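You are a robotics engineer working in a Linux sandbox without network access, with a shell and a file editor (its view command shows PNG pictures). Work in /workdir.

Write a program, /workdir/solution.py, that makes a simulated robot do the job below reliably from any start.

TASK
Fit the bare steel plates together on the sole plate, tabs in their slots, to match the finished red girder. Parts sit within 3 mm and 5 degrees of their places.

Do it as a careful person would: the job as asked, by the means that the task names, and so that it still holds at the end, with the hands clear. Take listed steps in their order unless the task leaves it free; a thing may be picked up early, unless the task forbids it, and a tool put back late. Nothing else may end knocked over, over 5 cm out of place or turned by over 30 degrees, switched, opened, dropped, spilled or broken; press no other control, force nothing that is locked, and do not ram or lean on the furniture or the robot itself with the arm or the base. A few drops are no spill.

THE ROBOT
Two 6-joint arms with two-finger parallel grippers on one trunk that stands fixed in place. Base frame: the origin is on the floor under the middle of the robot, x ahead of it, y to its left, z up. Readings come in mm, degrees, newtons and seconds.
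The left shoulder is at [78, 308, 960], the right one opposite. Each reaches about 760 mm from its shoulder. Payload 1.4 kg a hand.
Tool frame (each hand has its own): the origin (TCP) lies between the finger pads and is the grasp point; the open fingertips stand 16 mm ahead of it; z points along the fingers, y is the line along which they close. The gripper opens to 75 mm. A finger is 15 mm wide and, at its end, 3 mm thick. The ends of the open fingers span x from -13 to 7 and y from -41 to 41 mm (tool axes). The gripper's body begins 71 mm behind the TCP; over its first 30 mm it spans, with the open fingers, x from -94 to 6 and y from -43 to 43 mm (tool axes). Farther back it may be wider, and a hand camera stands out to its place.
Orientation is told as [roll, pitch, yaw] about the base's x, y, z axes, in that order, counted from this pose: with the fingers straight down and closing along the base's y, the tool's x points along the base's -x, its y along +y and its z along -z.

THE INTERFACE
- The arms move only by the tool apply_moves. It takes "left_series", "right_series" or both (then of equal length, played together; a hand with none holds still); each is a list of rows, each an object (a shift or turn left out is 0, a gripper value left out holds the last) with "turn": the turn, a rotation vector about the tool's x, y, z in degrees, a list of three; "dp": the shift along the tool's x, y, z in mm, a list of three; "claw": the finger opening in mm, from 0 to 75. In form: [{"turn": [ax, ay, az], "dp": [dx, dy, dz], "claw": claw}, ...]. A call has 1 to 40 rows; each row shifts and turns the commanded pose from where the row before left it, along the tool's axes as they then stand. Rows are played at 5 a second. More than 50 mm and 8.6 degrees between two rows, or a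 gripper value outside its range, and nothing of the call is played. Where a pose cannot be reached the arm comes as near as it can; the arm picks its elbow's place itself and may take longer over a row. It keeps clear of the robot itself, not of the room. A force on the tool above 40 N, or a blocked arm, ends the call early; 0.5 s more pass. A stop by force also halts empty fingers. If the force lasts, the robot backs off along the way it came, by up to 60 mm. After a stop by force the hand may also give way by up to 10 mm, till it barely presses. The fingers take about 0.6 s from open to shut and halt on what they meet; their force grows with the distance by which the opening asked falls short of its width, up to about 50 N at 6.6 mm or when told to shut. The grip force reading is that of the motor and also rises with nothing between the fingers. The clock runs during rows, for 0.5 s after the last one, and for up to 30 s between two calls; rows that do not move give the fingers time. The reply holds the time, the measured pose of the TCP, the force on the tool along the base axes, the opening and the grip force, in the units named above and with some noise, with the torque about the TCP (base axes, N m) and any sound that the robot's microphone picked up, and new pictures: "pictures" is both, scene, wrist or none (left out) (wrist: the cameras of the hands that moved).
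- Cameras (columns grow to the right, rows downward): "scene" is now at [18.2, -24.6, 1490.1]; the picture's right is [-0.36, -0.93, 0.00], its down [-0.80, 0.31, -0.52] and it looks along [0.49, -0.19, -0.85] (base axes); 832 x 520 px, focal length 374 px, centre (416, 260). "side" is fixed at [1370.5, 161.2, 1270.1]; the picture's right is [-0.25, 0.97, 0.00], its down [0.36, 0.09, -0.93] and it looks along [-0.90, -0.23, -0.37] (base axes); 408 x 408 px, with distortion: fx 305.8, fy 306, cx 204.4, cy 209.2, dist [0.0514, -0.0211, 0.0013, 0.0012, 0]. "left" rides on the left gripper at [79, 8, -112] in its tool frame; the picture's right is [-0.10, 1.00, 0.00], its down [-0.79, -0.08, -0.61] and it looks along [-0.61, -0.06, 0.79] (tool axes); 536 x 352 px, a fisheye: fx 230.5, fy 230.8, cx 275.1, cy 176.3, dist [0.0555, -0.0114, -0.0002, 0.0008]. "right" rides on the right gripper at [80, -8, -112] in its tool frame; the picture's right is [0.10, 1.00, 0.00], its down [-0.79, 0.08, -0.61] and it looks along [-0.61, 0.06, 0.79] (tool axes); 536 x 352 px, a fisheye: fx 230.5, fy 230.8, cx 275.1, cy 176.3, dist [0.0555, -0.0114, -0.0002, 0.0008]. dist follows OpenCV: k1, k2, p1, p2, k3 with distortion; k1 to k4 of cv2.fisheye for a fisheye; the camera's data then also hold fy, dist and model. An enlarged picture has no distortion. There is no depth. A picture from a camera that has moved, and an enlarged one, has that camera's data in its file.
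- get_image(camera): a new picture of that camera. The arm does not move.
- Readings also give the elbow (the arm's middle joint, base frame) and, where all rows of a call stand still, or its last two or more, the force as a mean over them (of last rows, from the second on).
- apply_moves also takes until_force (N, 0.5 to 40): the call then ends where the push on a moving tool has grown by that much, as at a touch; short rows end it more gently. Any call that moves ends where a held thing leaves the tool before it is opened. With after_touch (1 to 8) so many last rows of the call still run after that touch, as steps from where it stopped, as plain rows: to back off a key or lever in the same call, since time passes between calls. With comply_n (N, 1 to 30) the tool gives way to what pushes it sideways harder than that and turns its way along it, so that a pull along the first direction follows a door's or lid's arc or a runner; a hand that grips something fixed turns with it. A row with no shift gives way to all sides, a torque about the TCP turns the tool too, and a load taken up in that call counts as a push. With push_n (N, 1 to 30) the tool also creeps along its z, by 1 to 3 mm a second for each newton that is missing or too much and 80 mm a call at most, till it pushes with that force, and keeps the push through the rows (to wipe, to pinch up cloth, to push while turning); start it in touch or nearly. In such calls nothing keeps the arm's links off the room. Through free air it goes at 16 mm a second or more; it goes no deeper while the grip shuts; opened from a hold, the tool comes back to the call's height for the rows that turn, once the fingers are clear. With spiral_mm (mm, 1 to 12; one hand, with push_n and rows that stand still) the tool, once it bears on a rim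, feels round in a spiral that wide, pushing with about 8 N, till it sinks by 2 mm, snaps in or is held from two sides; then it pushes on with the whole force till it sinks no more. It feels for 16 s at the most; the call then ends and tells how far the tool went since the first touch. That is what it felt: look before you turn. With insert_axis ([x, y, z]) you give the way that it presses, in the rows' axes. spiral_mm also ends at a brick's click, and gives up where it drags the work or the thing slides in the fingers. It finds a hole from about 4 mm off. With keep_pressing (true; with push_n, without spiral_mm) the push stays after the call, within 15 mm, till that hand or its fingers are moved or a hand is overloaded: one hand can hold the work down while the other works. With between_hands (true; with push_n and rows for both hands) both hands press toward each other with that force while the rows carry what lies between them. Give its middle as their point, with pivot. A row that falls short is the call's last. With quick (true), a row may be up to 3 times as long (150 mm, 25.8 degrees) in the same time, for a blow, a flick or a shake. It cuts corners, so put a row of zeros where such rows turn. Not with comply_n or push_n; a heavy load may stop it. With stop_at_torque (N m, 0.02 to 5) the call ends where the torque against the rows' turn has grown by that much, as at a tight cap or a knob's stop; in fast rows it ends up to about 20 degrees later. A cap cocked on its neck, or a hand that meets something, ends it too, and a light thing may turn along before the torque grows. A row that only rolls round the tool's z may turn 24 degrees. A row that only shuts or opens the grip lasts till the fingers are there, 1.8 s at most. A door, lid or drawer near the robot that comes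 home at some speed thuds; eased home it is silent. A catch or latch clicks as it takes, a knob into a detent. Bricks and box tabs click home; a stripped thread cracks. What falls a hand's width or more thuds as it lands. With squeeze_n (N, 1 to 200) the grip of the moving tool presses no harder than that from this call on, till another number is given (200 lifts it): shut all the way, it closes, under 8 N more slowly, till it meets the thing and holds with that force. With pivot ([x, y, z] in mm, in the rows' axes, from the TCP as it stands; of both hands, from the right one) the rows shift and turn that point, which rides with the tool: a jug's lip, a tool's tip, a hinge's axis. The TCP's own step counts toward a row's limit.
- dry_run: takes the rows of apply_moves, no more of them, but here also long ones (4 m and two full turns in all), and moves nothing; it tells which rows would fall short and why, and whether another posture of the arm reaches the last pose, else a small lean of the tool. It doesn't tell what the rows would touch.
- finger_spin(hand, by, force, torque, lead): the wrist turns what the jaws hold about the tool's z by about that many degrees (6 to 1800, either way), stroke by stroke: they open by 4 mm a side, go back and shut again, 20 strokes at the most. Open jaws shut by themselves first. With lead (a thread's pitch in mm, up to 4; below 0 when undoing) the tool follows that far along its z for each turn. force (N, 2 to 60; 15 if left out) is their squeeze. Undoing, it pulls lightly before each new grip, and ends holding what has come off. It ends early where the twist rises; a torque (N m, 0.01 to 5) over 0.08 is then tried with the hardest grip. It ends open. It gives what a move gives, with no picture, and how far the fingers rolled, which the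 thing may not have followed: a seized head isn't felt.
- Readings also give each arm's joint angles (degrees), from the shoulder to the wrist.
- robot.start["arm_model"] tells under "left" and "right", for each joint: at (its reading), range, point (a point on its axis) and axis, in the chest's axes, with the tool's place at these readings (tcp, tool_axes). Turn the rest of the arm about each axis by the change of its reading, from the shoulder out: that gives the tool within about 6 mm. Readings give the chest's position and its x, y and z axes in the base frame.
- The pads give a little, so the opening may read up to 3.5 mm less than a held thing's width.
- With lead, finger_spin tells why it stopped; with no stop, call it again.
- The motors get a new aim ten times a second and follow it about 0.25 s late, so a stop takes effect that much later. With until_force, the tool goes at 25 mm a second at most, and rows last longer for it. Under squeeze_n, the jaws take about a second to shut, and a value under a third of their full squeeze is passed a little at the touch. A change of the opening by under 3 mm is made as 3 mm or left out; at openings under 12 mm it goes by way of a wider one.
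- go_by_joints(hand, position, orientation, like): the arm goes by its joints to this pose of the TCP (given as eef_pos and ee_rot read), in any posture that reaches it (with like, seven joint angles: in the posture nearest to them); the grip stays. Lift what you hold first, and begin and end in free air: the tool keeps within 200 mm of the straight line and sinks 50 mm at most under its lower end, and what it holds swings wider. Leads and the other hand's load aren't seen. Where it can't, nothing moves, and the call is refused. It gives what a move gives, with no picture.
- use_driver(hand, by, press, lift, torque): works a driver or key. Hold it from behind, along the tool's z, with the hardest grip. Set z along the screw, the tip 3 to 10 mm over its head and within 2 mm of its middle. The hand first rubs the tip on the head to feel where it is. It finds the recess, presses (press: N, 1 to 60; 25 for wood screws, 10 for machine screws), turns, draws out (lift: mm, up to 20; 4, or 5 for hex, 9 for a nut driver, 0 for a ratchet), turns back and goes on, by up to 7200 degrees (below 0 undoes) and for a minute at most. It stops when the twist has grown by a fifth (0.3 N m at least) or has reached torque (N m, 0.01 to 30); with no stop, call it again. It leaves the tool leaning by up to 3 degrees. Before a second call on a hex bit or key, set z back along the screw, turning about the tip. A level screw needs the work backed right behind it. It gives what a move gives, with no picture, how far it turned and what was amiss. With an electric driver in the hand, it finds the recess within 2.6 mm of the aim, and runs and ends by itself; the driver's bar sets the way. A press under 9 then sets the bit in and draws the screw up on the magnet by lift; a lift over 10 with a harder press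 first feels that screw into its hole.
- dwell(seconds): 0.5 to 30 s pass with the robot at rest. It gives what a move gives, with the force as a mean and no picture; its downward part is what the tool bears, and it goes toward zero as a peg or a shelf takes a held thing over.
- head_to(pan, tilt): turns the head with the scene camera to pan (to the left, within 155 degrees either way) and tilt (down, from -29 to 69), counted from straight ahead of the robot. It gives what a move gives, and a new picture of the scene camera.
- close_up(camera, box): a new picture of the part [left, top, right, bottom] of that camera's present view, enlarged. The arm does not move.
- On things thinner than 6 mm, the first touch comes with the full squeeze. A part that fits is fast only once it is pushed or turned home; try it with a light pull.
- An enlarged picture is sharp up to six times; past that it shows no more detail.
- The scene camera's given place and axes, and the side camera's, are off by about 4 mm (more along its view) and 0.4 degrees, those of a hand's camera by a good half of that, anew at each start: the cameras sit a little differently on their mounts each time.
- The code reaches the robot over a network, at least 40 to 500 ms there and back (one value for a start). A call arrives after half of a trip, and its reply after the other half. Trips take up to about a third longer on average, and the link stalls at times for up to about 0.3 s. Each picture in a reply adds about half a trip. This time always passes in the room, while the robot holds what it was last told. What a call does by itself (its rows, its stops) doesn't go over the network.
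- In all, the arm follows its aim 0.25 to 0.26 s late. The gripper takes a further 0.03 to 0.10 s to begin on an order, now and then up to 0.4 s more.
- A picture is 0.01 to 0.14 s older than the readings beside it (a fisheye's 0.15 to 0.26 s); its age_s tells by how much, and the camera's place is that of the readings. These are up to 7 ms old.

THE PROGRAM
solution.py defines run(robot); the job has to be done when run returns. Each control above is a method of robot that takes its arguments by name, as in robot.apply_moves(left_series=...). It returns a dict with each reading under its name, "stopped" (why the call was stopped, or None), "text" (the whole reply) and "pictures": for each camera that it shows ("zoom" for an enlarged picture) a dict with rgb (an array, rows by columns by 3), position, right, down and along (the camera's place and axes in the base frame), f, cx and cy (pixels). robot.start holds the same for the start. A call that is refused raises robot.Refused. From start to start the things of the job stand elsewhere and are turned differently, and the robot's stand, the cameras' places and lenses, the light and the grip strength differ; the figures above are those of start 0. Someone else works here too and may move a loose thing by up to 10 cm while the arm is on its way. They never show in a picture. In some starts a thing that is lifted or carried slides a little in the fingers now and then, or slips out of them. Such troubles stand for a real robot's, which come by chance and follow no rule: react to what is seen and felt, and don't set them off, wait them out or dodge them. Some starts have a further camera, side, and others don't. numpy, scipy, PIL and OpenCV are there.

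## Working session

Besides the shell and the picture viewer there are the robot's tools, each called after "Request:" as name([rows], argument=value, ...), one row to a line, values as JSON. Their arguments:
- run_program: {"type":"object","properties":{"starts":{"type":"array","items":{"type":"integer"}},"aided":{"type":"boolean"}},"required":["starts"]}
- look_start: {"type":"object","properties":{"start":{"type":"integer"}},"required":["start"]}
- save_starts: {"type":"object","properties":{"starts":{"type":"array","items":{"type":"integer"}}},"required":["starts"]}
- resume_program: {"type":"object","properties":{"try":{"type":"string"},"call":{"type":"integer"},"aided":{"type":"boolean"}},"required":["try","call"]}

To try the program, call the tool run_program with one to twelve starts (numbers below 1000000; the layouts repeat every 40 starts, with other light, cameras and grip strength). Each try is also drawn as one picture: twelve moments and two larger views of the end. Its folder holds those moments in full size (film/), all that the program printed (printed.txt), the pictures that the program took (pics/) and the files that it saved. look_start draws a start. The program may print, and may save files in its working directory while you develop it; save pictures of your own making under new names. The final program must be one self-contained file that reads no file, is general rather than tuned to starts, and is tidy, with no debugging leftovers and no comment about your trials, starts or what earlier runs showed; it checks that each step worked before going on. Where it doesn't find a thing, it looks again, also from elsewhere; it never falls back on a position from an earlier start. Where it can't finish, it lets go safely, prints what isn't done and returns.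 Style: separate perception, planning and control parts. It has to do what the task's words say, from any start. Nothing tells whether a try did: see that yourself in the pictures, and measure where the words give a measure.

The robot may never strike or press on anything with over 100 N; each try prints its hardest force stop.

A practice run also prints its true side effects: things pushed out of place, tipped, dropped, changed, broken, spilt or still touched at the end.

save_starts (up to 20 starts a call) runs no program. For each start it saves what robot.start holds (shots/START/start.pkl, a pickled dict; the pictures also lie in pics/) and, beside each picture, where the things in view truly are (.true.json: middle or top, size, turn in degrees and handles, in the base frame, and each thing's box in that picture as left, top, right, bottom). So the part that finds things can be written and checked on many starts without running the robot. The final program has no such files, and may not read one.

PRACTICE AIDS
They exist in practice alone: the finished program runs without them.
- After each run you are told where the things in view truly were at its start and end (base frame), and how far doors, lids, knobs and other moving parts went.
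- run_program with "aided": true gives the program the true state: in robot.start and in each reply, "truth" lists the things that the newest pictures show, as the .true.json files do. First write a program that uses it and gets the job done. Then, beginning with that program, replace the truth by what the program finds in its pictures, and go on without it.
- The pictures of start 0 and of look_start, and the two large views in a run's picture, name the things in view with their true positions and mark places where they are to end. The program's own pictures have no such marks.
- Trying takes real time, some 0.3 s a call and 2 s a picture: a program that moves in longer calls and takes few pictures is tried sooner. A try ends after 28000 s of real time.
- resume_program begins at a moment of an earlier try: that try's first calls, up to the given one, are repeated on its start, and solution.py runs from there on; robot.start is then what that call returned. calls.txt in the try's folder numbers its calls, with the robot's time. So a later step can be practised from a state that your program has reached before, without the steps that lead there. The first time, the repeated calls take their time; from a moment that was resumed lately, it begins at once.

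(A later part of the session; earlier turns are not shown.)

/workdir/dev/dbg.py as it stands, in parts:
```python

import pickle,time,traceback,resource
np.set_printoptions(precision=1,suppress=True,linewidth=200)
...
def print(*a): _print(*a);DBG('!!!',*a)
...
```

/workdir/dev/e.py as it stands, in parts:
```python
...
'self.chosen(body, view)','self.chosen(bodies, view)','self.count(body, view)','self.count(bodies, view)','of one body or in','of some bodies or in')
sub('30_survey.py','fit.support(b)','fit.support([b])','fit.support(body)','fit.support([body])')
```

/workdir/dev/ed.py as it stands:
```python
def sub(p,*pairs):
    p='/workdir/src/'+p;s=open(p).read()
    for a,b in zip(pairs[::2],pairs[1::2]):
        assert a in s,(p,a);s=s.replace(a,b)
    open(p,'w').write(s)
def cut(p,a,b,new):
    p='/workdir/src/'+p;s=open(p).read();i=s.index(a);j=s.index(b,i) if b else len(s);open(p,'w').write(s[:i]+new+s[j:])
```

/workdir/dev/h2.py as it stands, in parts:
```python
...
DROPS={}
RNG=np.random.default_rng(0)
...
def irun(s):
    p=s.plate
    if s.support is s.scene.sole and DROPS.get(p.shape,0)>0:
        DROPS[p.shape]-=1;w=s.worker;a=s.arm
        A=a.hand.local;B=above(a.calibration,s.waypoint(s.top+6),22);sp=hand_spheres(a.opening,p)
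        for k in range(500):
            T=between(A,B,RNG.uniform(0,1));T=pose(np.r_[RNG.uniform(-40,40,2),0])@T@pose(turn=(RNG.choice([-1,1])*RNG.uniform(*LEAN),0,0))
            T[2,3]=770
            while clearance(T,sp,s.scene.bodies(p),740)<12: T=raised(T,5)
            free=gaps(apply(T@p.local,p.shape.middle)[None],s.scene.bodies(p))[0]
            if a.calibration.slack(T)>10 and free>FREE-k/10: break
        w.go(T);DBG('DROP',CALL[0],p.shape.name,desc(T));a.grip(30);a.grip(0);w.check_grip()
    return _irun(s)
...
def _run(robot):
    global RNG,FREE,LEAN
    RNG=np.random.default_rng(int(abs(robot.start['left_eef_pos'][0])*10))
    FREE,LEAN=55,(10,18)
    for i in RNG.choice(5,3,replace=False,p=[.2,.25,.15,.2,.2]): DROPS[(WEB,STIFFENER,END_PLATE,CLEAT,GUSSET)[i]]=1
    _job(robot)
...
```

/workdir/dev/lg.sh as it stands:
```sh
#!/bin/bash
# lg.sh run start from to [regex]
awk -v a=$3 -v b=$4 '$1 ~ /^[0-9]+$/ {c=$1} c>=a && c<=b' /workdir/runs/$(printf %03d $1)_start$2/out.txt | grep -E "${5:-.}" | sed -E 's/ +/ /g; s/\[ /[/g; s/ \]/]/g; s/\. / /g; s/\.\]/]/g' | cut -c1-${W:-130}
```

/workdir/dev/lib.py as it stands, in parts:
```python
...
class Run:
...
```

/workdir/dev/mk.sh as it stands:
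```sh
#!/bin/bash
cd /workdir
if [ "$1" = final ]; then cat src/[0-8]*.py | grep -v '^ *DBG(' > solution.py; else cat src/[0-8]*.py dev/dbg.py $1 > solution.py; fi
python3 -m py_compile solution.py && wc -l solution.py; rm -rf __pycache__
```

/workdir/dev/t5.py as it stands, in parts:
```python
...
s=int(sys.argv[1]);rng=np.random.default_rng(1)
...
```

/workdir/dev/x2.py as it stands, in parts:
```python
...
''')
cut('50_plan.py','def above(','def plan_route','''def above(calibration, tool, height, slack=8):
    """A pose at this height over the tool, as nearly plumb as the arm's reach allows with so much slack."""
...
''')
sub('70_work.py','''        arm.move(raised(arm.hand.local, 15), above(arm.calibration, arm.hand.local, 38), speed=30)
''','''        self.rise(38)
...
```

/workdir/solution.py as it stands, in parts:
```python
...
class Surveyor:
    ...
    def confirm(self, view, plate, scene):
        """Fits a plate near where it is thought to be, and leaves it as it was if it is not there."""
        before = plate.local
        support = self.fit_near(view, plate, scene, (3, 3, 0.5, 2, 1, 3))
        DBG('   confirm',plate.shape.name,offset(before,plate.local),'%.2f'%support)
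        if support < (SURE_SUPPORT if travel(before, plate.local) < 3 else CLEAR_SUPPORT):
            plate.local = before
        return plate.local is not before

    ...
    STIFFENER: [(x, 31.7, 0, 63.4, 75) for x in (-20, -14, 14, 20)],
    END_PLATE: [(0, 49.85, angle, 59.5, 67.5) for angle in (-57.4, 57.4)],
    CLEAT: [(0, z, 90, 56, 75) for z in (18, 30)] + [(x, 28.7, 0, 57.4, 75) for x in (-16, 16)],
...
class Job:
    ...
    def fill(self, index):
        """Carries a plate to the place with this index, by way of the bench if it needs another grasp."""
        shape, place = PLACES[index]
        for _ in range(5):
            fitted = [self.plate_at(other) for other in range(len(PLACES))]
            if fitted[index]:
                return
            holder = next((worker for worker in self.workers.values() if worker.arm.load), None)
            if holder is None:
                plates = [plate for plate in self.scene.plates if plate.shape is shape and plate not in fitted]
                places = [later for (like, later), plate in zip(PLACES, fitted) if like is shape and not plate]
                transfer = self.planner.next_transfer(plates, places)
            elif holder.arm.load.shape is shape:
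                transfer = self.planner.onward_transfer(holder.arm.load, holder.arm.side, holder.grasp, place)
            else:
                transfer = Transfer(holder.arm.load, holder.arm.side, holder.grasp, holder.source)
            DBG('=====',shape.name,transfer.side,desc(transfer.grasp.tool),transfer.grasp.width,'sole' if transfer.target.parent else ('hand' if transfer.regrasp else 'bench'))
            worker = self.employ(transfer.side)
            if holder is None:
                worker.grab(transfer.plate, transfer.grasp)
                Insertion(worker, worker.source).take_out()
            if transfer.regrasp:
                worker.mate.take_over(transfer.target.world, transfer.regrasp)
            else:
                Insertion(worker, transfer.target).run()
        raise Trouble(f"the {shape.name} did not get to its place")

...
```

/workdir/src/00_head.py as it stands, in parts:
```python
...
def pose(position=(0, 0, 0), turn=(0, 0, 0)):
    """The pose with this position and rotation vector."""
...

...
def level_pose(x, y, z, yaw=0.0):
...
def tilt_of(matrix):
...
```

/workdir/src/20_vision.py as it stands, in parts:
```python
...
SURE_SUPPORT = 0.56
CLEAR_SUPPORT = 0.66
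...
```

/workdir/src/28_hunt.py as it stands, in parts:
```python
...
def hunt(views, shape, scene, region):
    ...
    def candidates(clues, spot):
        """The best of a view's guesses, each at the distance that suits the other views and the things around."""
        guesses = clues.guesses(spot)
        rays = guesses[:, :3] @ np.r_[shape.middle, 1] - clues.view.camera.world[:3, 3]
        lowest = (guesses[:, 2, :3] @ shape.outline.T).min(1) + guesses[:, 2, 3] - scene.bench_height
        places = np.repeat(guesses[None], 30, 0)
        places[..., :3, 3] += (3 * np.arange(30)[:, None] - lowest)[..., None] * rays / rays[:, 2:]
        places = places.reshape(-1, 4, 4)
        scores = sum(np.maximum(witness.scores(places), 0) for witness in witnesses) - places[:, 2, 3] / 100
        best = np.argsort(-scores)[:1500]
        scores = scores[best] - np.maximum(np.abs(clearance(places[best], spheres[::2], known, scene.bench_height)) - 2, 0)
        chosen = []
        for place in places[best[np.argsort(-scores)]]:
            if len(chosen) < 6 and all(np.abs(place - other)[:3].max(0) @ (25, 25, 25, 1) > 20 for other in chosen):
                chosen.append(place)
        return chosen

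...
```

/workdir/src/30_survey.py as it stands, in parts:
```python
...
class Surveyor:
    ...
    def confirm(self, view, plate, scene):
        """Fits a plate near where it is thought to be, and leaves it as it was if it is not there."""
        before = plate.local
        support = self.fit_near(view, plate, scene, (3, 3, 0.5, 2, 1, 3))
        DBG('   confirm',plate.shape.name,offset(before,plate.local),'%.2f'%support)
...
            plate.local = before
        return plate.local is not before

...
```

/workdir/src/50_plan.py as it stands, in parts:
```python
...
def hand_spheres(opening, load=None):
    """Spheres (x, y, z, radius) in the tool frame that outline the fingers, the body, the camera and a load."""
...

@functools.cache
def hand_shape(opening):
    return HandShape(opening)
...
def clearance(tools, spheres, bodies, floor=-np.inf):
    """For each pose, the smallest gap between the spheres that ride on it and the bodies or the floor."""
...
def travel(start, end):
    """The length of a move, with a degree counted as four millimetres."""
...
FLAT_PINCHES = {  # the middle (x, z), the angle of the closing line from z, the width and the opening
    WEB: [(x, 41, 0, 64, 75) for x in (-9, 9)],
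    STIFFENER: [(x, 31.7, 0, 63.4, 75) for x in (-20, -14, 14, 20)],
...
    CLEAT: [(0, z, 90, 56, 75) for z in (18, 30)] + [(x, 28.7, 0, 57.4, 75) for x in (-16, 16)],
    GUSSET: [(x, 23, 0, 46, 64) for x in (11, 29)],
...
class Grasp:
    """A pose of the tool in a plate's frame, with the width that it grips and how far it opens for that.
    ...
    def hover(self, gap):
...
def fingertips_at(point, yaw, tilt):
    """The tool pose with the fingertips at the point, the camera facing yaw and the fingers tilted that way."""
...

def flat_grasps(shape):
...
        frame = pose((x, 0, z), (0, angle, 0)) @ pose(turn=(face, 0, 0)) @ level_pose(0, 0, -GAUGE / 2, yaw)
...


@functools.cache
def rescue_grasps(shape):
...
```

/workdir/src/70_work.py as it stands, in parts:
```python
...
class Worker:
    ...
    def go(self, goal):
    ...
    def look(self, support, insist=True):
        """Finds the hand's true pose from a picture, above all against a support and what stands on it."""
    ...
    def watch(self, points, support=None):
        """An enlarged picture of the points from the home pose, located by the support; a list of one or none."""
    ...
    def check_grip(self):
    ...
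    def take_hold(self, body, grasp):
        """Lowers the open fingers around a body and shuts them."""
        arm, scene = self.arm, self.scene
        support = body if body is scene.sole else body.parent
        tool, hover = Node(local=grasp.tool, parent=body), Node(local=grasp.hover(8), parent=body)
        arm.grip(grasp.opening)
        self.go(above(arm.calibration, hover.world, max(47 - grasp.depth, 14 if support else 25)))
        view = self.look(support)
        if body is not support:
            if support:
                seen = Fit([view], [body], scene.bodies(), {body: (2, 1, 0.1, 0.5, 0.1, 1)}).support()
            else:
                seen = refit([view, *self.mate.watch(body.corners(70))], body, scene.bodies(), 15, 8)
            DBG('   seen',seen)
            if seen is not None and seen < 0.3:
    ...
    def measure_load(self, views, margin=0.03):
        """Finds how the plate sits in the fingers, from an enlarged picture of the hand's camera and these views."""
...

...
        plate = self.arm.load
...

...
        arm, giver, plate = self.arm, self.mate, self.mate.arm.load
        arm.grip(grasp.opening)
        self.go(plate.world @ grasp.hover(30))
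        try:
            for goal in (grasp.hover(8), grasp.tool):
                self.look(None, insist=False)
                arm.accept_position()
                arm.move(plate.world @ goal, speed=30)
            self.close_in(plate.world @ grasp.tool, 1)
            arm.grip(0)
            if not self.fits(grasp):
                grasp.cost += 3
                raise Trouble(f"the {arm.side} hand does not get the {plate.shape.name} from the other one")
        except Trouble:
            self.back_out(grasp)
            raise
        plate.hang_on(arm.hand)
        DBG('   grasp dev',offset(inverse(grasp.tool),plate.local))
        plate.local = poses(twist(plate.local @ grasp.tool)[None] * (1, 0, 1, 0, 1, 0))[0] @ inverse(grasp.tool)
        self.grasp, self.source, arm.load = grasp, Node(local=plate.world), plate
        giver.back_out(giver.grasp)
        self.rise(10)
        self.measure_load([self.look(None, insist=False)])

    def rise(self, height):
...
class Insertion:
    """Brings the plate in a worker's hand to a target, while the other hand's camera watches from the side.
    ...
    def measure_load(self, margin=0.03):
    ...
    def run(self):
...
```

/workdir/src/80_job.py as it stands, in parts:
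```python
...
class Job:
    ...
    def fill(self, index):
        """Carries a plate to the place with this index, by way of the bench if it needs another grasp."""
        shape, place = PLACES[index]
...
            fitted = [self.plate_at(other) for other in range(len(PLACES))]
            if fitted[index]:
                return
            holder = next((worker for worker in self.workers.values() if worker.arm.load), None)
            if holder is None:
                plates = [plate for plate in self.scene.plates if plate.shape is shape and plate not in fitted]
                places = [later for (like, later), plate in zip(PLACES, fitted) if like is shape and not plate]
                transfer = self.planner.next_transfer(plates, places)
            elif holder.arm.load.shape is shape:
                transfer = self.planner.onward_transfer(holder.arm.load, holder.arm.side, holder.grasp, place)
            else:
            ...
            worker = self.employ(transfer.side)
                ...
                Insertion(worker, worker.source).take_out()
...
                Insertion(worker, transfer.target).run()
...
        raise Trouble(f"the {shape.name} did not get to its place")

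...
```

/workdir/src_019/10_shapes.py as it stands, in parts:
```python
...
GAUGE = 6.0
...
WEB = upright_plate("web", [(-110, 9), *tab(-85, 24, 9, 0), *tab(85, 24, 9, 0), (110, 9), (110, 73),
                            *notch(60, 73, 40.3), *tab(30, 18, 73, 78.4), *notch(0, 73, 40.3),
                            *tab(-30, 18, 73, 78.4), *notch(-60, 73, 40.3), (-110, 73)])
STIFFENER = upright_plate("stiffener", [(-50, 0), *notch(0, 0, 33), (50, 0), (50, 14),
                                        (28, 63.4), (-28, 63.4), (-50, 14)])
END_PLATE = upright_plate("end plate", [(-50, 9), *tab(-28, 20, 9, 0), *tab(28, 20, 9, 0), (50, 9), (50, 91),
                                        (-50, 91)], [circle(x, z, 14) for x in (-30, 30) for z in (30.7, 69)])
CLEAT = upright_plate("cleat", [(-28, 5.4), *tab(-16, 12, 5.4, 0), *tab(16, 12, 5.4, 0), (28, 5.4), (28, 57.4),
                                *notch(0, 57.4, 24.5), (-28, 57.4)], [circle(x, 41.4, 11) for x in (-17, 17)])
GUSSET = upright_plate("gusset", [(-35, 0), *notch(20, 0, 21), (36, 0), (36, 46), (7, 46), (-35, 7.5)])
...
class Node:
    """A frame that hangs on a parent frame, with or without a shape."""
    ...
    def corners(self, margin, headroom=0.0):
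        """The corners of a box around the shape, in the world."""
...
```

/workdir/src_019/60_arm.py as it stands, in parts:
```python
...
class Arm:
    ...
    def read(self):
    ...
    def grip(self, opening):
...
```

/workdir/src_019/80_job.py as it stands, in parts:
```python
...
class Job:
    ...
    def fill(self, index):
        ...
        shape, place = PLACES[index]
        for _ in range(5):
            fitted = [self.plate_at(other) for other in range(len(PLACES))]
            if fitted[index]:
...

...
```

```bash
cd /workdir; python3 - <<'E'
import sys;sys.path.insert(0,'dev')
from ed import *
sub('50_plan.py','''    END_PLATE: [(0, 49.85, angle, 59.5, 67.5) for angle in (-57.4, 57.4)],''','''    END_PLATE: [(x, 5, 90, 20, 34) for x in (-28, 28)],''')
cut('50_plan.py','def flat_grasps','@functools.cache\ndef rescue_grasps','''def flat_grasps(shape):
    """Pinches of a lying plate by two of its edges, or by those of a tab if it is too wide for that."""
    for pinch, face, yaw, tilt in itertools.product(FLAT_PINCHES[shape], (90, -90), (0, 180), (0, 15, 30, 45)):
        x, z, angle, width, opening = pinch
        frame = pose((x, 0, z), (0, angle, 0)) @ pose(turn=(face, 0, 0)) @ level_pose(0, 0, -GAUGE / 2, yaw)
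        tools = [frame @ fingertips_at((tilt / 8 - 1.5 + shift, 0, tilt / 10), 0, tilt)
                 for shift in sorted(range(-8, 9), key=abs)]
        clear = clearance(tools, hand_spheres(opening), [Node(shape)]) > 0.5
        if clear.any():
            yield Grasp(tools[clear.argmax()], width, opening, GAUGE, 2 + abs(x) / 20 + (tilt / 30) ** 2, frame[:3, 2])


''')
sub('30_survey.py','''        if support < (SURE_SUPPORT if travel(before, plate.local) < 3 else CLEAR_SUPPORT):
''','''        moved = travel(before, plate.local) > 3
        if support < (CLEAR_SUPPORT if moved else SURE_SUPPORT) or (moved and tilt_of(before) > 15):
''')
cut('70_work.py','    def take_over(','        arm.grip(grasp.opening)\n        self.go(plate.world @ grasp.hover(30))','''    def hold_out(self, place, grasp):
        """Carries the plate to a place in the air; gives whether it still sits in the fingers as the grasp says."""
        plate = self.arm.load
        self.go(place @ grasp.tool)
        self.measure_load([self.look(None, insist=False), *self.mate.watch(plate.corners(30))])
        return travel(place, plate.world) < 25

    def take_over(self, grasp):
        """Takes the plate that the other hand holds out."""
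        arm, giver, plate = self.arm, self.mate, self.mate.arm.load
''')
sub('80_job.py','''            if transfer.regrasp:
                worker.mate.take_over(transfer.target.world, transfer.regrasp)
            else:
                Insertion(worker, transfer.target).run()
''','''            if transfer.regrasp is None:
                Insertion(worker, transfer.target).run()
            elif worker.hold_out(transfer.target.world, transfer.grasp):
                worker.mate.take_over(transfer.regrasp)
''','''        for _ in range(5):
            fitted = [self''','''        for _ in range(7):
            fitted = [self''')
E
python3 - <<'E'
import sys;sys.path.insert(0,'/workdir/dev')
from lib import *
for st in (81,66):
    R=Run(21,st);e=[e for c,e in sorted(R.L.items()) if 'bodies' in e][-1];print(st,[(n,w[2,3].round(1)) for n,w in e['bodies']][:3])
print({s.name:len(list(flat_grasps(s))) for s in FLAT_PINCHES})
E
cat dev/t5.py
```

```text
81 [('sole plate', np.float64(742.2)), ('plate rack', np.float64(742.2)), ('cleat rack', np.float64(742.2))]
66 [('sole plate', np.float64(743.6)), ('plate rack', np.float64(743.6)), ('cleat rack', np.float64(743.6))]
{'web': 32, 'stiffener': 64, 'end plate': 32, 'cleat': 64, 'gusset': 32, 'flange plate': 0}
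from t2 import *
s=int(sys.argv[1]);rng=np.random.default_rng(1)
for shape in (STIFFENER,WEB,END_PLATE,CLEAT,GUSSET):
  for k in range(3):
    sc=scene_of(s);st=shot(s);pl=TransferPlanner(sc,{h:Calibration(Kinematics(st,h)) for h in ('left','right')})
    i=[a for a,b in PLACES].index(shape);used=[]
    for a,b in PLACES[:i]:
        p=[p for p in sc.plates if p.shape is a and p not in used][0];p.parent,p.local=sc.sole,b;used.append(p)
    p=[p for p in sc.plates if p.shape is shape][0];p.parent=None
    while 1:
        p.local=level_pose(rng.uniform(300,550),rng.uniform(-350,350),743,rng.uniform(-40,40)+90*(shape is WEB))@pose(turn=(rng.choice([-90,90]),0,0))@pose(-shape.middle)
        if gaps(apply(p.local,shape.outline),sc.bodies(p)).min()>12: break
    t=time.time();D.clear()
    try:
        T=pl.next_transfer([p],[PLACES[i][1]])
        print(shape.name,apply(p.local,shape.middle)[:2].round(),'%.0fs'%(time.time()-t),D,T.side,desc(T.target.local@T.grasp.tool).round(),desc(T.target.local@T.regrasp.tool)[3:].round(),desc(T.regrasp.tool).round())
    except Trouble as e: print(shape.name,twist(p.local).round(),D,e)
```

```bash
cd /workdir; python3 - <<'E'
import sys;sys.path.insert(0,'dev')
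from ed import *
sub('28_hunt.py','''        places = places.reshape(-1, 4, 4)
''','''        places = places[np.abs(places[..., :2, 3] - region.mean(0)[:2]).max(-1) < np.ptp(region[:, 0]) * 0.75]
''')
s=open('dev/h2.py').read()
s=s.replace("a.grip(30);a.grip(0);w.check_grip()","a.grip(60);w.rise(90);a.grip(0);w.check_grip()")
s=s.replace("    for i in RNG.choice(5,3,replace=False,p=[.2,.25,.15,.2,.2]): DROPS[(WEB,STIFFENER,END_PLATE,CLEAT,GUSSET)[i]]=1","    DROPS[END_PLATE]=1\n    for i in RNG.choice(4,1,replace=False): DROPS[(WEB,STIFFENER,CLEAT,GUSSET)[i]]=1")
open('dev/h2.py','w').write(s)
E
cd dev; timeout 500 python3 t5.py 1 | cut -c1-170; cd ..; bash dev/mk.sh dev/h2.py
```

```text
MB 125
stiffener [530. 229.] 7s ['   hand-over cost 7.0 [   4. 1001.]'] left [ 470.  -90.  860.   45.  -14. -152.] [ 49. -17.  16.] [ 37.  -0.  38.   0. -30. 180.]
stiffener [517.  92.] 5s ['   hand-over cost 7.0 [   4. 1000.]'] left [ 470.  -90.  860.   45.  -14. -152.] [ 49. -17.  16.] [ 37.  -0.  38.   0. -30. 180.]
stiffener [529. 133.] 4s ['   hand-over cost 7.0 [   4. 1000.]'] left [470.  90. 860. -43.  14.  14.] [ 38.   2. -17.] [-33.   0.  38.   0. -30.   0.]
web [544.  88.] 9s ['   hand-over cost 9.0 [   4. 1001.]'] left [ 400.  -90.  860.   45.  -14. -152.] [ 49. -17.  16.] [-41.   0.  52.   0. -30.   0.]
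web [537. 104.] 6s ['   hand-over cost 8.0 [   4. 1002.]'] left [400.  90. 860. -43.  14.  14.] [ 38.   2. -17.] [ 35.  -0.  52.   0. -30. 180.]
web [541. 184.] 11s ['   hand-over cost 9.0 [   4. 1001.]'] left [ 400.  -90.  860.   45.  -14. -152.] [ 49. -17.  16.] [-41.   0.  52.   0. -30.   0.]
end plate [542. 345.] 5s ['   hand-over cost 10.0 [   6. 2225.]'] left [330.  90. 860.  -6.  29.  78.] [-30.   5. 171.] [-41.   0.  67.   0.   0. 180.]
end plate [545. 162.] 5s ['   hand-over cost 10.0 [   5. 1001.]'] left [ 330.   90.  860.   10.  -46. -118.] [-43.   7. 159.] [-41.   0.  67.   0.   0. 180.]
end plate [530. 305.] 7s ['   hand-over cost 9.0 [   5. 1002.]'] left [330.  90. 860.  -1.  33.  64.] [-42.   1. 154.] [-41.   0.  67.   0.   0. 180.]
cleat [514. -47.] 4s ['   hand-over cost 6.0 [1000.    4.]'] right [330.  90. 860.   1.  33. -64.] [-44. -16.  39.] [ 16.  -0.  38.   0. -20. 180.]
cleat [558.  11. 743.  89. -13. -13.] ['   hand-over cost 1000.0 [1000.    4.]', '   hand-over cost 1000.0 [1003. 1001.]'] no hand can bring the cleat to its place
cleat [522. 235.] 8s ['   hand-over cost 7.0 [   3. 1000.]'] left [470.   0. 860. -27. -38. -51.] [45.  0.  0.] [  5.   0.  47.   0. -30.   0.]
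gusset [518. 258.] 4s ['   hand-over cost 11.0 [   4. 1000.]'] left [330.  90. 940.  12.  31.  87.] [-49.  26. 136.] [ -7.   0.  37.   0. -40.   0.]
gusset [543. 148.] 2s ['   hand-over cost 11.0 [   5. 1000.]'] left [330.  90. 940.  12.  31.  87.] [-49.  26. 136.] [ -7.   0.  37.   0. -40.   0.]
gusset [543. 236.] 2s ['   hand-over cost 10.0 [   4. 1000.]'] left [330. -90. 860. -24.  24.  19.] [ 46.  13. -24.] [ -7.   0.  37.   0. -40.   0.]
2701 solution.py
```

Request:
run_program(starts=[81,66,116,156])

```text
start 81: the program ran to its end; ended at 374 s after 136 calls; force stops 0; side effects: none; picture: runs/022_start81/film.png
truly, at the start (base frame, mm): sole plate middle [406.0, 31.0, 745.0], turned 90.0 degrees; slotted web middle [500.0, -240.0, 787.0], turned -90.0 degrees; stiffener middle [400.0, 400.0, 780.0], turned 0.0 degrees; stiffener middle [400.0, 350.0, 780.0], turned 0.0 degrees; stiffener middle [400.0, 250.0, 780.0], turned 0.0 degrees; girder end plate middle [400.0, 450.0, 793.0], turned 0.0 degrees; girder end plate middle [400.0, 300.0, 793.0], turned 0.0 degrees; flange plate middle [285.0, 70.0, 765.0], turned -90.0 degrees; purlin cleat middle [350.0, -215.0, 777.0], turned 0.0 degrees; purlin cleat middle [350.0, -265.0, 777.0], turned 0.0 degrees; slotted gusset middle [351.0, -165.0, 771.0], turned 0.0 degrees; slotted gusset middle [351.0, -315.0, 771.0], turned 0.0 degrees; finished girder middle [700.0, 50.0, 806.0], turned -102.0 degrees
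truly, at the end (base frame, mm): sole plate middle [406.0, 30.0, 745.0], turned 90.0 degrees; slotted web middle [500.0, -240.0, 787.0], turned -90.0 degrees; stiffener middle [400.0, 400.0, 780.0], turned 0.0 degrees; stiffener middle [400.0, 350.0, 780.0], turned 0.0 degrees; stiffener middle [398.0, 252.0, 780.0], turned 0.0 degrees; girder end plate middle [400.0, 450.0, 793.0], turned 0.0 degrees; girder end plate middle [463.0, 215.0, 768.0], turned -66.0 degrees; flange plate middle [285.0, 70.0, 765.0], turned -89.0 degrees; purlin cleat middle [350.0, -215.0, 777.0], turned 0.0 degrees; purlin cleat middle [350.0, -265.0, 777.0], turned 0.0 degrees; slotted gusset middle [310.0, -81.0, 743.0], turned -47.0 degrees; slotted gusset middle [351.0, -315.0, 771.0], turned 0.0 degrees
Trouble: the left hand has no hold of the plate.
solution.py:2457: UserWarning: Gimbal lock detected. Setting third angle to zero since it is not possible to uniquely determine all angles.
  return step(*arguments)
Trouble: the end plate is not clearly seen in the fingers.
Trouble: stopped in row 12 (left hand): the arm was blocked; the commanded pose is now the measured one.
FAILED end plate
Trouble: stopped in row 14 (left hand): the arm was blocked; the commanded pose is now the measured one.
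Trouble: stopped in row 14 (left hand): the arm was blocked; the commanded pose is now the measured one.
Trouble: stopped in row 14 (left hand): the arm was blocked; the commanded pose is now the measured one.
Trouble: stopped in row 14 (left hand): the arm was blocked; the commanded pose is now the measured one.
Trouble: the left arm fell short of a pose.
Trouble: stopped in row 33 (left hand): the held thing left the tool; the commanded pose is now the measured one.
Trouble: the left hand has no hold of the plate.
FAILED gusset
Not properly fitted: web, stiffener, stiffener, stiffener, flange plate, end plate, end plate, cleat, gusset, cleat, gusset.

start 66: the program ran to its end; ended at 446 s after 209 calls; force stops 0; side effects: none; picture: runs/022_start66/film.png
truly, at the start (base frame, mm): sole plate middle [500.0, -50.0, 745.0], turned -93.0 degrees; slotted web middle [600.0, -340.0, 787.0], turned -90.0 degrees; stiffener middle [500.0, 300.0, 780.0], turned 0.0 degrees; stiffener middle [500.0, 250.0, 780.0], turned 0.0 degrees; stiffener middle [500.0, 150.0, 780.0], turned 0.0 degrees; girder end plate middle [500.0, 350.0, 793.0], turned 0.0 degrees; girder end plate middle [500.0, 200.0, 793.0], turned 0.0 degrees; flange plate middle [385.0, -30.0, 765.0], turned -90.0 degrees; purlin cleat middle [450.0, -315.0, 777.0], turned 0.0 degrees; purlin cleat middle [450.0, -365.0, 777.0], turned 0.0 degrees; slotted gusset middle [450.0, -265.0, 771.0], turned 0.0 degrees; slotted gusset middle [450.0, -415.0, 771.0], turned 0.0 degrees
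truly, at the end (base frame, mm): sole plate middle [500.0, -58.0, 745.0], turned -94.0 degrees; slotted web middle [600.0, -340.0, 787.0], turned -90.0 degrees; stiffener middle [500.0, 300.0, 780.0], turned 0.0 degrees; stiffener middle [500.0, 250.0, 780.0], turned 0.0 degrees; stiffener middle [455.0, 149.0, 780.0], turned 2.0 degrees; girder end plate middle [500.0, 350.0, 793.0], turned 0.0 degrees; girder end plate middle [578.0, 107.0, 758.0], turned -12.0 degrees; flange plate middle [385.0, -30.0, 765.0], turned -90.0 degrees; purlin cleat middle [450.0, -315.0, 777.0], turned 0.0 degrees; purlin cleat middle [450.0, -365.0, 777.0], turned 0.0 degrees; slotted gusset middle [450.0, -265.0, 771.0], turned 0.0 degrees; slotted gusset middle [328.0, 118.0, 763.0], turned -92.0 degrees
Trouble: the left hand has no hold of the plate.
Trouble: the fingers do not get around the end plate.
Trouble: no hand can bring the end plate to its place.
FAILED end plate
Trouble: the right hand has no hold of the plate.
OK gusset
Not properly fitted: web, stiffener, stiffener, stiffener, flange plate, end plate, end plate, cleat, gusset, cleat, gusset.

start 116: the program ran to its end; ended at 319 s after 182 calls; force stops 0; side effects: none; picture: runs/022_start116/film.png
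truly, at the start (base frame, mm): sole plate middle [434.0, -100.0, 745.0], turned -77.0 degrees; slotted web middle [500.0, -390.0, 787.0], turned -90.0 degrees; stiffener middle [400.0, 250.0, 780.0], turned 0.0 degrees; stiffener middle [400.0, 200.0, 780.0], turned 0.0 degrees; stiffener middle [400.0, 100.0, 780.0], turned 0.0 degrees; girder end plate middle [400.0, 300.0, 793.0], turned 0.0 degrees; girder end plate middle [400.0, 150.0, 793.0], turned 0.0 degrees; flange plate middle [285.0, -80.0, 765.0], turned -90.0 degrees; purlin cleat middle [350.0, -365.0, 777.0], turned 0.0 degrees; purlin cleat middle [350.0, -415.0, 777.0], turned 0.0 degrees; slotted gusset middle [350.0, -315.0, 771.0], turned 0.0 degrees; slotted gusset middle [350.0, -465.0, 771.0], turned 0.0 degrees; finished girder middle [700.0, -100.0, 806.0], turned -102.0 degrees
truly, at the end (base frame, mm): sole plate middle [434.0, -100.0, 745.0], turned -77.0 degrees; slotted web middle [500.0, -390.0, 787.0], turned -90.0 degrees; stiffener middle [400.0, 250.0, 780.0], turned 0.0 degrees; stiffener middle [400.0, 200.0, 780.0], turned 0.0 degrees; stiffener middle [400.0, 100.0, 780.0], turned 0.0 degrees; girder end plate middle [283.0, 291.0, 747.0], turned 20.0 degrees; girder end plate middle [400.0, 150.0, 793.0], turned 0.0 degrees; flange plate middle [285.0, -80.0, 765.0], turned -90.0 degrees; purlin cleat middle [350.0, -365.0, 777.0], turned 0.0 degrees; purlin cleat middle [350.0, -415.0, 777.0], turned 0.0 degrees; slotted gusset middle [371.0, -243.0, 743.0], turned -32.0 degrees; slotted gusset middle [350.0, -465.0, 771.0], turned 0.0 degrees
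Trouble: the end plate does not go into its slots.
Trouble: the left hand has no hold of the plate.
solution.py:2457: UserWarning: Gimbal lock detected. Setting third angle to zero since it is not possible to uniquely determine all angles.
  return step(*arguments)
Trouble: the end plate is not clearly seen in the fingers.
FAILED end plate
Trouble: the right hand has no hold of the plate.
Trouble: no hand can bring the gusset to its place.
Trouble: no hand can bring the gusset to its place.
FAILED gusset
Not properly fitted: web, stiffener, stiffener, stiffener, flange plate, end plate, end plate, cleat, gusset, cleat, gusset.

start 156: the program ran to its end; ended at 503 s after 231 calls; force stops 0; side effects: none; picture: runs/022_start156/film.png
truly, at the start (base frame, mm): sole plate middle [434.0, -100.0, 745.0], turned -77.0 degrees; slotted web middle [500.0, -390.0, 787.0], turned -90.0 degrees; stiffener middle [400.0, 250.0, 780.0], turned 0.0 degrees; stiffener middle [400.0, 200.0, 780.0], turned 0.0 degrees; stiffener middle [400.0, 100.0, 780.0], turned 0.0 degrees; girder end plate middle [400.0, 300.0, 793.0], turned 0.0 degrees; girder end plate middle [400.0, 150.0, 793.0], turned 0.0 degrees; flange plate middle [285.0, -80.0, 765.0], turned -90.0 degrees; purlin cleat middle [350.0, -365.0, 777.0], turned 0.0 degrees; purlin cleat middle [350.0, -415.0, 777.0], turned 0.0 degrees; slotted gusset middle [350.0, -315.0, 771.0], turned 0.0 degrees; slotted gusset middle [350.0, -465.0, 771.0], turned 0.0 degrees
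truly, at the end (base frame, mm): sole plate middle [434.0, -100.0, 745.0], turned -77.0 degrees; slotted web middle [540.0, -57.0, 779.0], turned -90.0 degrees; stiffener middle [400.0, 250.0, 780.0], turned 0.0 degrees; stiffener middle [400.0, 200.0, 780.0], turned 0.0 degrees; stiffener middle [400.0, 100.0, 780.0], turned 0.0 degrees; girder end plate middle [400.0, 300.0, 793.0], turned 0.0 degrees; girder end plate middle [414.0, -79.0, 753.0], turned 35.0 degrees; flange plate middle [285.0, -80.0, 765.0], turned -90.0 degrees; purlin cleat middle [350.0, -365.0, 777.0], turned 0.0 degrees; purlin cleat middle [350.0, -415.0, 777.0], turned 0.0 degrees; slotted gusset middle [350.0, -315.0, 771.0], turned 0.0 degrees; slotted gusset middle [350.0, -465.0, 771.0], turned 0.0 degrees
Trouble: the right hand has no hold of the plate.
Trouble: stopped in row 6 (left hand): the held thing left the tool; the commanded pose is now the measured one.
Trouble: stopped in row 7 (left hand): the held thing left the tool; the commanded pose is now the measured one.
FAILED end plate
Trouble: the right hand has no hold of the plate.
Trouble: stopped in row 11 (right hand): the held thing left the tool; the commanded pose is now the measured one.
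OK web
Not properly fitted: web, stiffener, stiffener, stiffener, flange plate, end plate, end plate, cleat, gusset, cleat, gusset.
```

```bash
cd /workdir; for s in 81 66; do echo "--- $s"; W=150 bash dev/lg.sh 22 $s 0 999 '^ck|=====|inhand|!!!|seen|hunt|hand-over|grasp dev|DROP' | head -48; done
```

```text
--- 81
===== end plate left [-4.5 0 66 0 -20 0] 6.0 sole
 seen 0.5843840377159183
 grasp dev [1.2 -0.3 0.8 -0 -0.4 0]
 inhand [-0.3 0.3 0.4 -0.1 0.1 0.3] [[0.55, 0.54, 0.71]]
DROP 37 end plate [369.8 215 890 12.3 -19.7 -0.5]
!!! Trouble: the left hand has no hold of the plate.
ck 40 take_stock
 hunt end plate 3 218 0.86 [370 154 764 84] 218 0.86 [370 154 764 84] 218 0.86 [370 154 764 84]
 hand-over cost 7.005797462407191 [4.4 5.7]
===== end plate left [28 -13 -1.5 90 -90 0] 20 hand
 seen 0.7434685488094652
 grasp dev [0.1 -0 0.1 0.5 0 -0.3]
 inhand [-0 -1.5 -0.1 -19 -1 -0.1] [[0.2, 0.29, 0.11], [0.59, 0.75, 0.66]]
 inhand [-0 -2.6 -0.1 -14.3 -0.4 -0.1] [[0.16, 0.19, 0.17], [0.3, 0.47, 0.24], [0.29, 0.46, 0.31], [0.24, 0.43, 0.21], [0.26, 0.19, 0.1]]
 hand-over cost 3.6815394258784226 [0 1000]
===== end plate left [28 -6 -7.3 178.1 -57.2 -87.5] 20 hand
 inhand [0 -0.5 1.1 -23.6 -2 1.5] [[0.2, 0.19, 0.01], [0.43, 0.35, 0.08], [0.09, 0.0, 0.16], [0.44, 0.28, 0.04], [0.39, 0.31, 0.08]]
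!!! Trouble: the end plate is not clearly seen in the fingers.
ck 77 take_stock
 hand-over cost 4.612367840418729 [0 1000]
===== end plate left [27.5 -2.1 -10.9 176.5 -33.5 -87.9] 20 hand
!!! Trouble: stopped in row 12 (left hand): the arm was blocked; the commanded pose is now the measured one.
!!! FAILED end plate
ck 88 leave
!!! Trouble: stopped in row 14 (left hand): the arm was blocked; the commanded pose is now the measured one.
!!! Trouble: stopped in row 14 (left hand): the arm was blocked; the commanded pose is now the measured one.
!!! Trouble: stopped in row 14 (left hand): the arm was blocked; the commanded pose is now the measured one.
!!! Trouble: stopped in row 14 (left hand): the arm was blocked; the commanded pose is now the measured one.
===== gusset left [28 -13 -1.5 90 -90 0] 20 bench
93 l [410.9 140.7 887 -4.3 -40.6 -124.9] err [33.5 -74.6 111.3 8.5 20.3 0.9] F [-1.0, -0.1, -3.9] w 19.5 !!! row 33 (row 33: joint 6 at its end (1 is 
!!! Trouble: the left arm fell short of a pose.
ck 93 take_stock
===== gusset left [28 -13 -1.5 90 -90 0] 20 bench
!!! Trouble: stopped in row 33 (left hand): the held thing left the tool; the commanded pose is now the measured one.
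ck 102 take_stock
===== gusset left [1 0 37.9 0 -30 0] 6.0 sole
 seen 0.7273175319897263
 grasp dev [0.1 -0.2 0.5 -0 0.2 -0.1]
 inhand [1.2 0.1 -0.4 -0.6 -1.2 0.4] [[0.71, 0.75, 0.51]]
DROP 128 gusset [337.8 -81 820 15.8 -28.6 -41.3]
!!! Trouble: the left hand has no hold of the plate.
!!! FAILED gusset
ck 131 leave
ck 136 leave
!!! Not properly fitted: web, stiffener, stiffener, stiffener, flange plate, end plate, end plate, cleat, gusset, cleat, gusset.
--- 66
===== end plate left [-4.5 0 66 0 -20 0] 6.0 sole
 seen 0.7055320512494158
 grasp dev [-0.4 -0.2 -1.6 0.2 0.1 0.1]
 inhand [-0.2 0.1 0.3 -0.3 0.1 0.1] [[0.46, 0.54, 0.69], [0.46, 0.54, 0.69], [0.46, 0.54, 0.69], [0.34, 0.38, 0.14], [0.43, 0.52, 0.23]]
DROP 38 end plate [534.6 120.7 885 17.6 -20 -0.7]
!!! Trouble: the left hand has no hold of the plate.
ck 41 take_stock
 hunt stiffener 3 -2 0.54 [598 75 760 120] -2 0.54 [597 74 760 120] -2 0.31 [504 114 774 115]
 hunt stiffener 3 22 0.58 [865 183 766 120] 9 0.49 [1071 146 787 45] 8 0.61 [963 275 775 56]
 hunt stiffener 3 -2 0.55 [598 74 760 119] -2 0.26 [607 64 751 112] -2 0.49 [591 69 760 92]
 hunt end plate 3 64 0.71 [542 126 779 41] 64 0.71 [542 127 779 41] 29 0.65 [540 132 786 139]
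===== end plate left [-12.5 0 66 0 -20 0] 6.0 sole
 seen 0.6640057970599691
!!! Trouble: the fingers do not get around the end plate.
ck 102 take_stock
 hunt stiffener 3 5 0.40 [847 180 780 141] 5 0.39 [825 240 778 33] 4 0.40 [862 183 769 124]
 hunt stiffener 3 50 0.81 [458 154 783 0] 15 0.59 [796 224 782 114] 7 0.57 [803 211 779 129]
 hunt end plate 3 139 0.86 [581 112 762 90] 139 0.86 [581 112 762 90] 139 0.86 [581 112 762 90]
 hand-over cost 1000.0 [1001.3 1001.3]
 hand-over cost 1000.0 [1000.2 3938]
!!! Trouble: no hand can bring the end plate to its place.
!!! FAILED end plate
ck 123 leave
===== gusset right [23 0 38 0 0 0] 6.0 sole
 seen 0.5507198558852933
 grasp dev [0.5 0.6 1.3 1.7 0 0.2]
 inhand [0.2 -0.6 -0.5 -1.3 0.5 -0.4] [[0.58, 0.58, 0.64]]
DROP 138 gusset [457.3 -230.8 835 -11.9 -0.1 -62.2]
!!! Trouble: the right hand has no hold of the plate.
ck 141 take_stock
 hunt gusset 3 43 0.80 [479 -167 756 90] 29 0.77 [475 -166 763 91] 29 0.77 [475 -166 763 91]
 hand-over cost 11.699939369196496 [1000.1 4.3]
===== gusset right [32.8 -14 23 -90 0 -165] 46 hand
 seen 0.7046282980724148
 grasp dev [-0.9 -0.3 -0.1 -0.1 -0 0.5]
 inhand [1.1 -0.9 -0.2 -0.9 -0.4 -0.9] [[0.52, 0.57, 0.49], [0.53, 0.59, 0.49], [0.52, 0.57, 0.49], [0.51, 0.64, 0.49], [0.53, 0.59, 0.49]]
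 inhand [-1 0.7 -0.4 -0.1 -0.8 0.1] [[0.78, 0.72, 0.51]]
 grasp dev [0.4 0.2 0.5 -0.1 -0.1 0.1]
 inhand [-0.9 0.1 0 -0 0.8 0.3] [[0.57, 0.65]]
===== gusset left [-9.2 -0.1 35.6 0.1 -50.7 -0.4] 6.0 sole
 inhand [4.2 0.1 -0.1 0.4 -1.5 0.7] [[0.4, 0.44, 0.43], [0.24, 0.42, 0.62], [0.25, 0.42, 0.62], [0.31, 0.51, 0.25], [0.35, 0.42, 0.05]]
!!! OK gusset
ck 206 leave
!!! Not properly fitted: web, stiffener, stiffener, stiffener, flange plate, end plate, end plate, cleat, gusset, cleat, gusset.
```

```bash
cd /workdir; for s in 116 156; do echo "--- $s"; W=150 bash dev/lg.sh 22 $s 0 999 '^ck|=====|inhand|!!!|seen|hunt|hand-over|DROP' | head -44; done
```

```text
--- 116
===== end plate left [-4.5 0 66 0 -20 0] 6.0 sole
 seen 0.7816193053621103
 inhand [-16.6 -0.1 -25.2 -0.2 2 0] [[0.27, 0.22, 0.13], [0.62, 0.66, 0.8]]
 inhand [0.4 -0.1 -0.6 0.1 0.1 -0] [[0.58, 0.71, 0.8]]
 inhand [-0.1 -0 0.3 -0 -0 0] [[0.58, 0.68, 0.8]]
 inhand [0.2 -0 -0.2 -0 -0 0] [[0.57, 0.68, 0.79]]
 inhand [-0.2 -0 0.3 -0 0 0] [[0.56, 0.67, 0.8]]
 inhand [0.2 -0 -0.2 0 -0 -0] [[0.59, 0.69, 0.8]]
!!! Trouble: the end plate does not go into its slots.
ck 78 take_stock
===== end plate left [7.9 0.3 91.7 -0.2 -22.1 -0.2] 6.0 sole
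DROP 87 end plate [286 294.8 850 13.2 -26.1 -5]
!!! Trouble: the left hand has no hold of the plate.
ck 90 take_stock
 hunt end plate 3 259 0.86 [287 273 744 89] 258 0.86 [287 273 744 89] 258 0.86 [287 273 744 89]
 hand-over cost 5.334510611667535 [3.4 7]
===== end plate left [28 13 -1.5 -90 -90 0] 20 hand
 seen 0.7717727526213414
 inhand [-0.1 2.4 -0.2 21.3 -0.7 0.1] [[0.25, 0.32, 0.21], [0.67, 0.79, 0.77]]
 inhand [0.6 -19.9 23.8 24.3 -2.5 -1.7] [[0.22, 0.21, 0.08], [0.24, 0.14, 0.23], [0.19, 0.07, 0.17], [0.31, 0.19, 0.09], [0.32, 0.13, 0.11]]
!!! Trouble: the end plate is not clearly seen in the fingers.
!!! FAILED end plate
ck 125 leave
===== gusset right [1.5 0 38 0 -20 0] 6.0 sole
 seen 0.6596199412277362
 inhand [-0 0 0.9 0.1 -0.6 -0.1] [[0.62, 0.69, 0.77]]
DROP 152 gusset [365.4 -229 795 15.4 -19.8 -32.3]
!!! Trouble: the right hand has no hold of the plate.
ck 155 take_stock
 hunt end plate 3 280 0.87 [285 295 744 89] 279 0.87 [285 295 744 89] 278 0.87 [285 295 744 89]
 hunt gusset 3 94 0.87 [376 -239 740 90] 94 0.87 [376 -239 740 90] 94 0.87 [376 -239 740 90]
 hand-over cost 1000.0 [1000.1 1002.5]
 hand-over cost 1000.0 [2540 2051.6]
!!! Trouble: no hand can bring the gusset to its place.
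ck 174 take_stock
 hand-over cost 1000.0 [1000.1 1002.5]
 hand-over cost 1000.0 [2542.6 2194.7]
!!! Trouble: no hand can bring the gusset to its place.
!!! FAILED gusset
ck 182 leave
ck 182 leave
!!! Not properly fitted: web, stiffener, stiffener, stiffener, flange plate, end plate, end plate, cleat, gusset, cleat, gusset.
--- 156
===== end plate right [-5.3 0 63.3 0 -40 0] 6.0 sole
 seen 0.7280847813553348
 inhand [-0.4 -0.1 0.3 0.1 0.2 -0.2] [[0.66, 0.68, 0.62]]
DROP 39 end plate [419.2 -130.5 830 17.3 -40 10.7]
!!! Trouble: the right hand has no hold of the plate.
ck 42 take_stock
 hunt end plate 3 210 0.80 [438 -141 755 90] 191 0.79 [438 -141 754 90] 184 0.78 [438 -141 754 90]
 hand-over cost 7.597475637821567 [5.2 4.8]
===== end plate left [-28 14 -0.8 180 -75 90] 20 hand
 seen 0.738753814079112
 inhand [0.2 0.9 0.3 17.6 -0.2 -0.2] [[0.3, 0.26, 0.08], [0.71, 0.76, 0.67]]
!!! Trouble: stopped in row 6 (left hand): the held thing left the tool; the commanded pose is now the measured one.
ck 75 take_stock
 hunt end plate 3 155 0.78 [427 -110 754 90] 148 0.77 [427 -110 754 90] 147 0.78 [427 -110 754 90]
 hand-over cost 7.802591694414817 [5.4 5.1]
===== end plate left [28 14 -0.8 180 -75 90] 20 hand
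 seen 0.7877529253559302
 inhand [-0.1 0.8 -0.3 18.7 -0.3 0.1] [[0.21, 0.23, 0.12], [0.67, 0.68, 0.67]]
!!! Trouble: stopped in row 7 (left hand): the held thing left the tool; the commanded pose is now the measured one.
!!! FAILED end plate
ck 110 leave
===== web right [16.5 -0 53.4 0 -20 180] 6.0 sole
 seen 0.679108741299856
 inhand [1 -0.1 0.8 -0.2 -0.4 0.1] [[0.61, 0.61, 0.69]]
DROP 130 web [481.4 -365.2 835 11.5 -20.3 -93]
!!! Trouble: the right hand has no hold of the plate.
ck 133 take_stock
 hunt end plate 3 191 0.79 [415 -83 754 90] 189 0.79 [415 -83 754 90] 187 0.79 [415 -83 754 90]
 hunt web 3 305 0.88 [438 -397 755 89] 305 0.88 [438 -397 755 89] 305 0.88 [438 -397 755 89]
 hand-over cost 7.867337273873396 [1006.3 3.2]
===== web right [-5.2 -14 41 -90 0 -165] 64 hand
 seen 0.8299259391910292
!!! Trouble: stopped in row 11 (right hand): the held thing left the tool; the commanded pose is now the measured one.
ck 163 take_stock
 hunt web 3 255 0.88 [435 -397 755 89] 255 0.88 [435 -397 755 89] 255 0.88 [435 -397 755 89]
 hand-over cost 7.931519221865612 [1006.3 3.3]
===== web right [5.2 14 41 -90 0 15] 64 hand
 seen 0.8254738998301899
 inhand [0.1 -0.1 -0.1 -0.3 -0.1 -0] [[0.74, 0.69, 0.63]]
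 inhand [0.1 0.4 0.1 0.7 -0 0.1] [[0.61, 0.69, 0.68]]
 inhand [0 0 -1.7 0.1 0.6 0] [[0.45, 0.73], [0.42, 0.68], [0.42, 0.68], [0.44, 0.72]]
===== web left [-33.3 0.1 51.8 -0.2 -40.7 0.1] 6.0 sole
 inhand [-0.9 0 2 -0 -0.5 -0.1] [[0.52, 0.52, 0.77]]
!!! OK web
```

```bash
cd /workdir; cat dev/slips.py; python3 dev/slips.py 13 16 17 19 | cut -c1-200 | head -70
```

```text
import sys,glob,re
import numpy as np
for n in sys.argv[1:]:
  for d in sorted(glob.glob('/workdir/runs/%03d_start*'%int(n))):
    cur='';ev=[];k=0
    for l in open(d+'/out.txt'):
        if l.startswith('====='): cur=l.split()[1][:5];k+=1
        m=re.match(r'\s+inhand \[(.*?)\]',l)
        if m:
            v=np.array(m.group(1).split(),float)
            if np.abs(v[[0,2]]).max()>2.8 or abs(v[4])>3: ev.append('%d:%s(%.0f,%.0f,%.0f°)'%(k,cur,v[0],v[2],v[4]))
        if 'no hold' in l or l.startswith('DROP'): ev.append('%d:%s OUT'%(k,cur))
    if ev: print(d[14:],k,' '.join(ev))
013_start40 13 13:gusse(5,-0,2°) 13:gusse(-7,-0,-3°)
013_start52 4 4:web OUT
013_start76 14 3:stiff(-3,-2,3°) 12:gusse OUT 13:gusse(-1,-6,6°) 14:gusse OUT
016_start41 11 3:stiff(4,-2,-4°)
016_start43 13 8:end(-3,1,0°)
016_start46 14 14:gusse(3,-2,-1°)
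016_start47 14 12:gusse(-10,-2,2°) 13:gusse(5,1,-0°) 14:gusse(12,0,0°)
016_start49 13 8:end(-7,1,-2°)
016_start52 6 5:stiff(1,-12,8°) 6:stiff(-2,4,2°) 6:stiff(-3,2,3°) 6:stiff(-3,1,-3°) 6:stiff(4,-1,4°) 6:stiff(-7,-0,-0°)
017_start17 12 9:gusse(-4,1,1°)
017_start22 13 3:stiff(-4,-3,4°) 8:end(-4,-2,4°) 9:cleat(-4,-2,5°) 13:gusse(1,-15,-0°)
017_start52 16 8:end(-3,-2,2°) 15:gusse(1,-4,1°)
017_start76 11 3:stiff(-4,-2,4°) 6:end(-4,-4,4°)
019_start20 9 8:end(-6,-3,5°) 9:cleat(-8,-17,1°)
019_start22 12 4:stiff(-1,-3,3°) 8:end(-5,-3,4°)
019_start23 14 11:cleat(-2,-3,4°)
019_start26 11 3:stiff(-9,-19,2°)
019_start27 14 6:stiff(-2,-2,4°)
019_start52 12 4:stiff(-4,-3,4°)
```

```bash
cd /workdir; for d in runs/01[3679]_start*; do awk -v d=${d#runs/} '$1 ~ /^[0-9]+$/ {c=$1} /^=====/{n=$2} /left the tool/ && $1 ~ /^[0-9]+$/ {match($0,/\[[^]]*\]/); p=substr($0,RSTART,RLENGTH); match($0,/row [0-9]+/); print d,c,n,p,substr($0,RSTART,RLENGTH), ($0~/thud/?"thud":"")} /no hold/{print d,c,n,"no hold"}' $d/out.txt; done | sed -E 's/ +/ /g'
```

```text
013_start52 75 web [ 607.4 -474.3 935.6 -1.9 -37.1 1.1] row 5 
013_start52 83 web no hold
013_start76 329 gusset [ 342.8 -314.8 827.3 -0.5 -31.3 0.1] row 8 
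013_start76 334 gusset no hold
013_start76 358 gusset [ 446.1 -161.5 941.7 0.3 -17.7 -77.4] row 7 
013_start76 363 gusset no hold
017_start20 64 web [ 673.1 -319. 883.6 1.5 -38. -0.6] row 14 
017_start22 310 gusset [ 396.6 -215.5 834. 0.3 -41.1 0.5] row 4 
017_start23 105 stiffener [472.5 53.4 909.8 2.6 -32.4 -1.4] row 6 
017_start52 167 stiffener [481.9 192.8 834.9 -1. -43.6 0.9] row 8 
017_start52 352 gusset [ 456.8 -346.4 893.7 -0.7 -28.7 10.8] row 9 
019_start20 316 cleat [ 470.9 -315.6 870.4 -0.3 -41.7 0.2] row 6 
019_start25 417 cleat [ 338.8 -367.3 827.4 -0.7 -41.5 0.6] row 8 
019_start27 233 flange [398.1 44.8 876.2 2.4 -21.8 -95.5] row 5 
019_start29 253 end [ 485.3 -254.2 872.4 0.4 -46.2 6. ] row 30 
```

```bash
cd /workdir; python3 - <<'E'
import sys;sys.path.insert(0,'dev')
s=open('dev/dbg.py').read()
s=s.replace("import pickle,time,traceback,resource","import pickle,time,traceback,resource,warnings\nwarnings.filterwarnings('ignore','Gimbal')")
open('dev/dbg.py','w').write(s)
E
bash dev/mk.sh; df -h /workdir | tail -1; du -sh runs
```

```text
2653 solution.py
/dev/vda        252G  6.1G   76G   8% /
4.5G	runs
```

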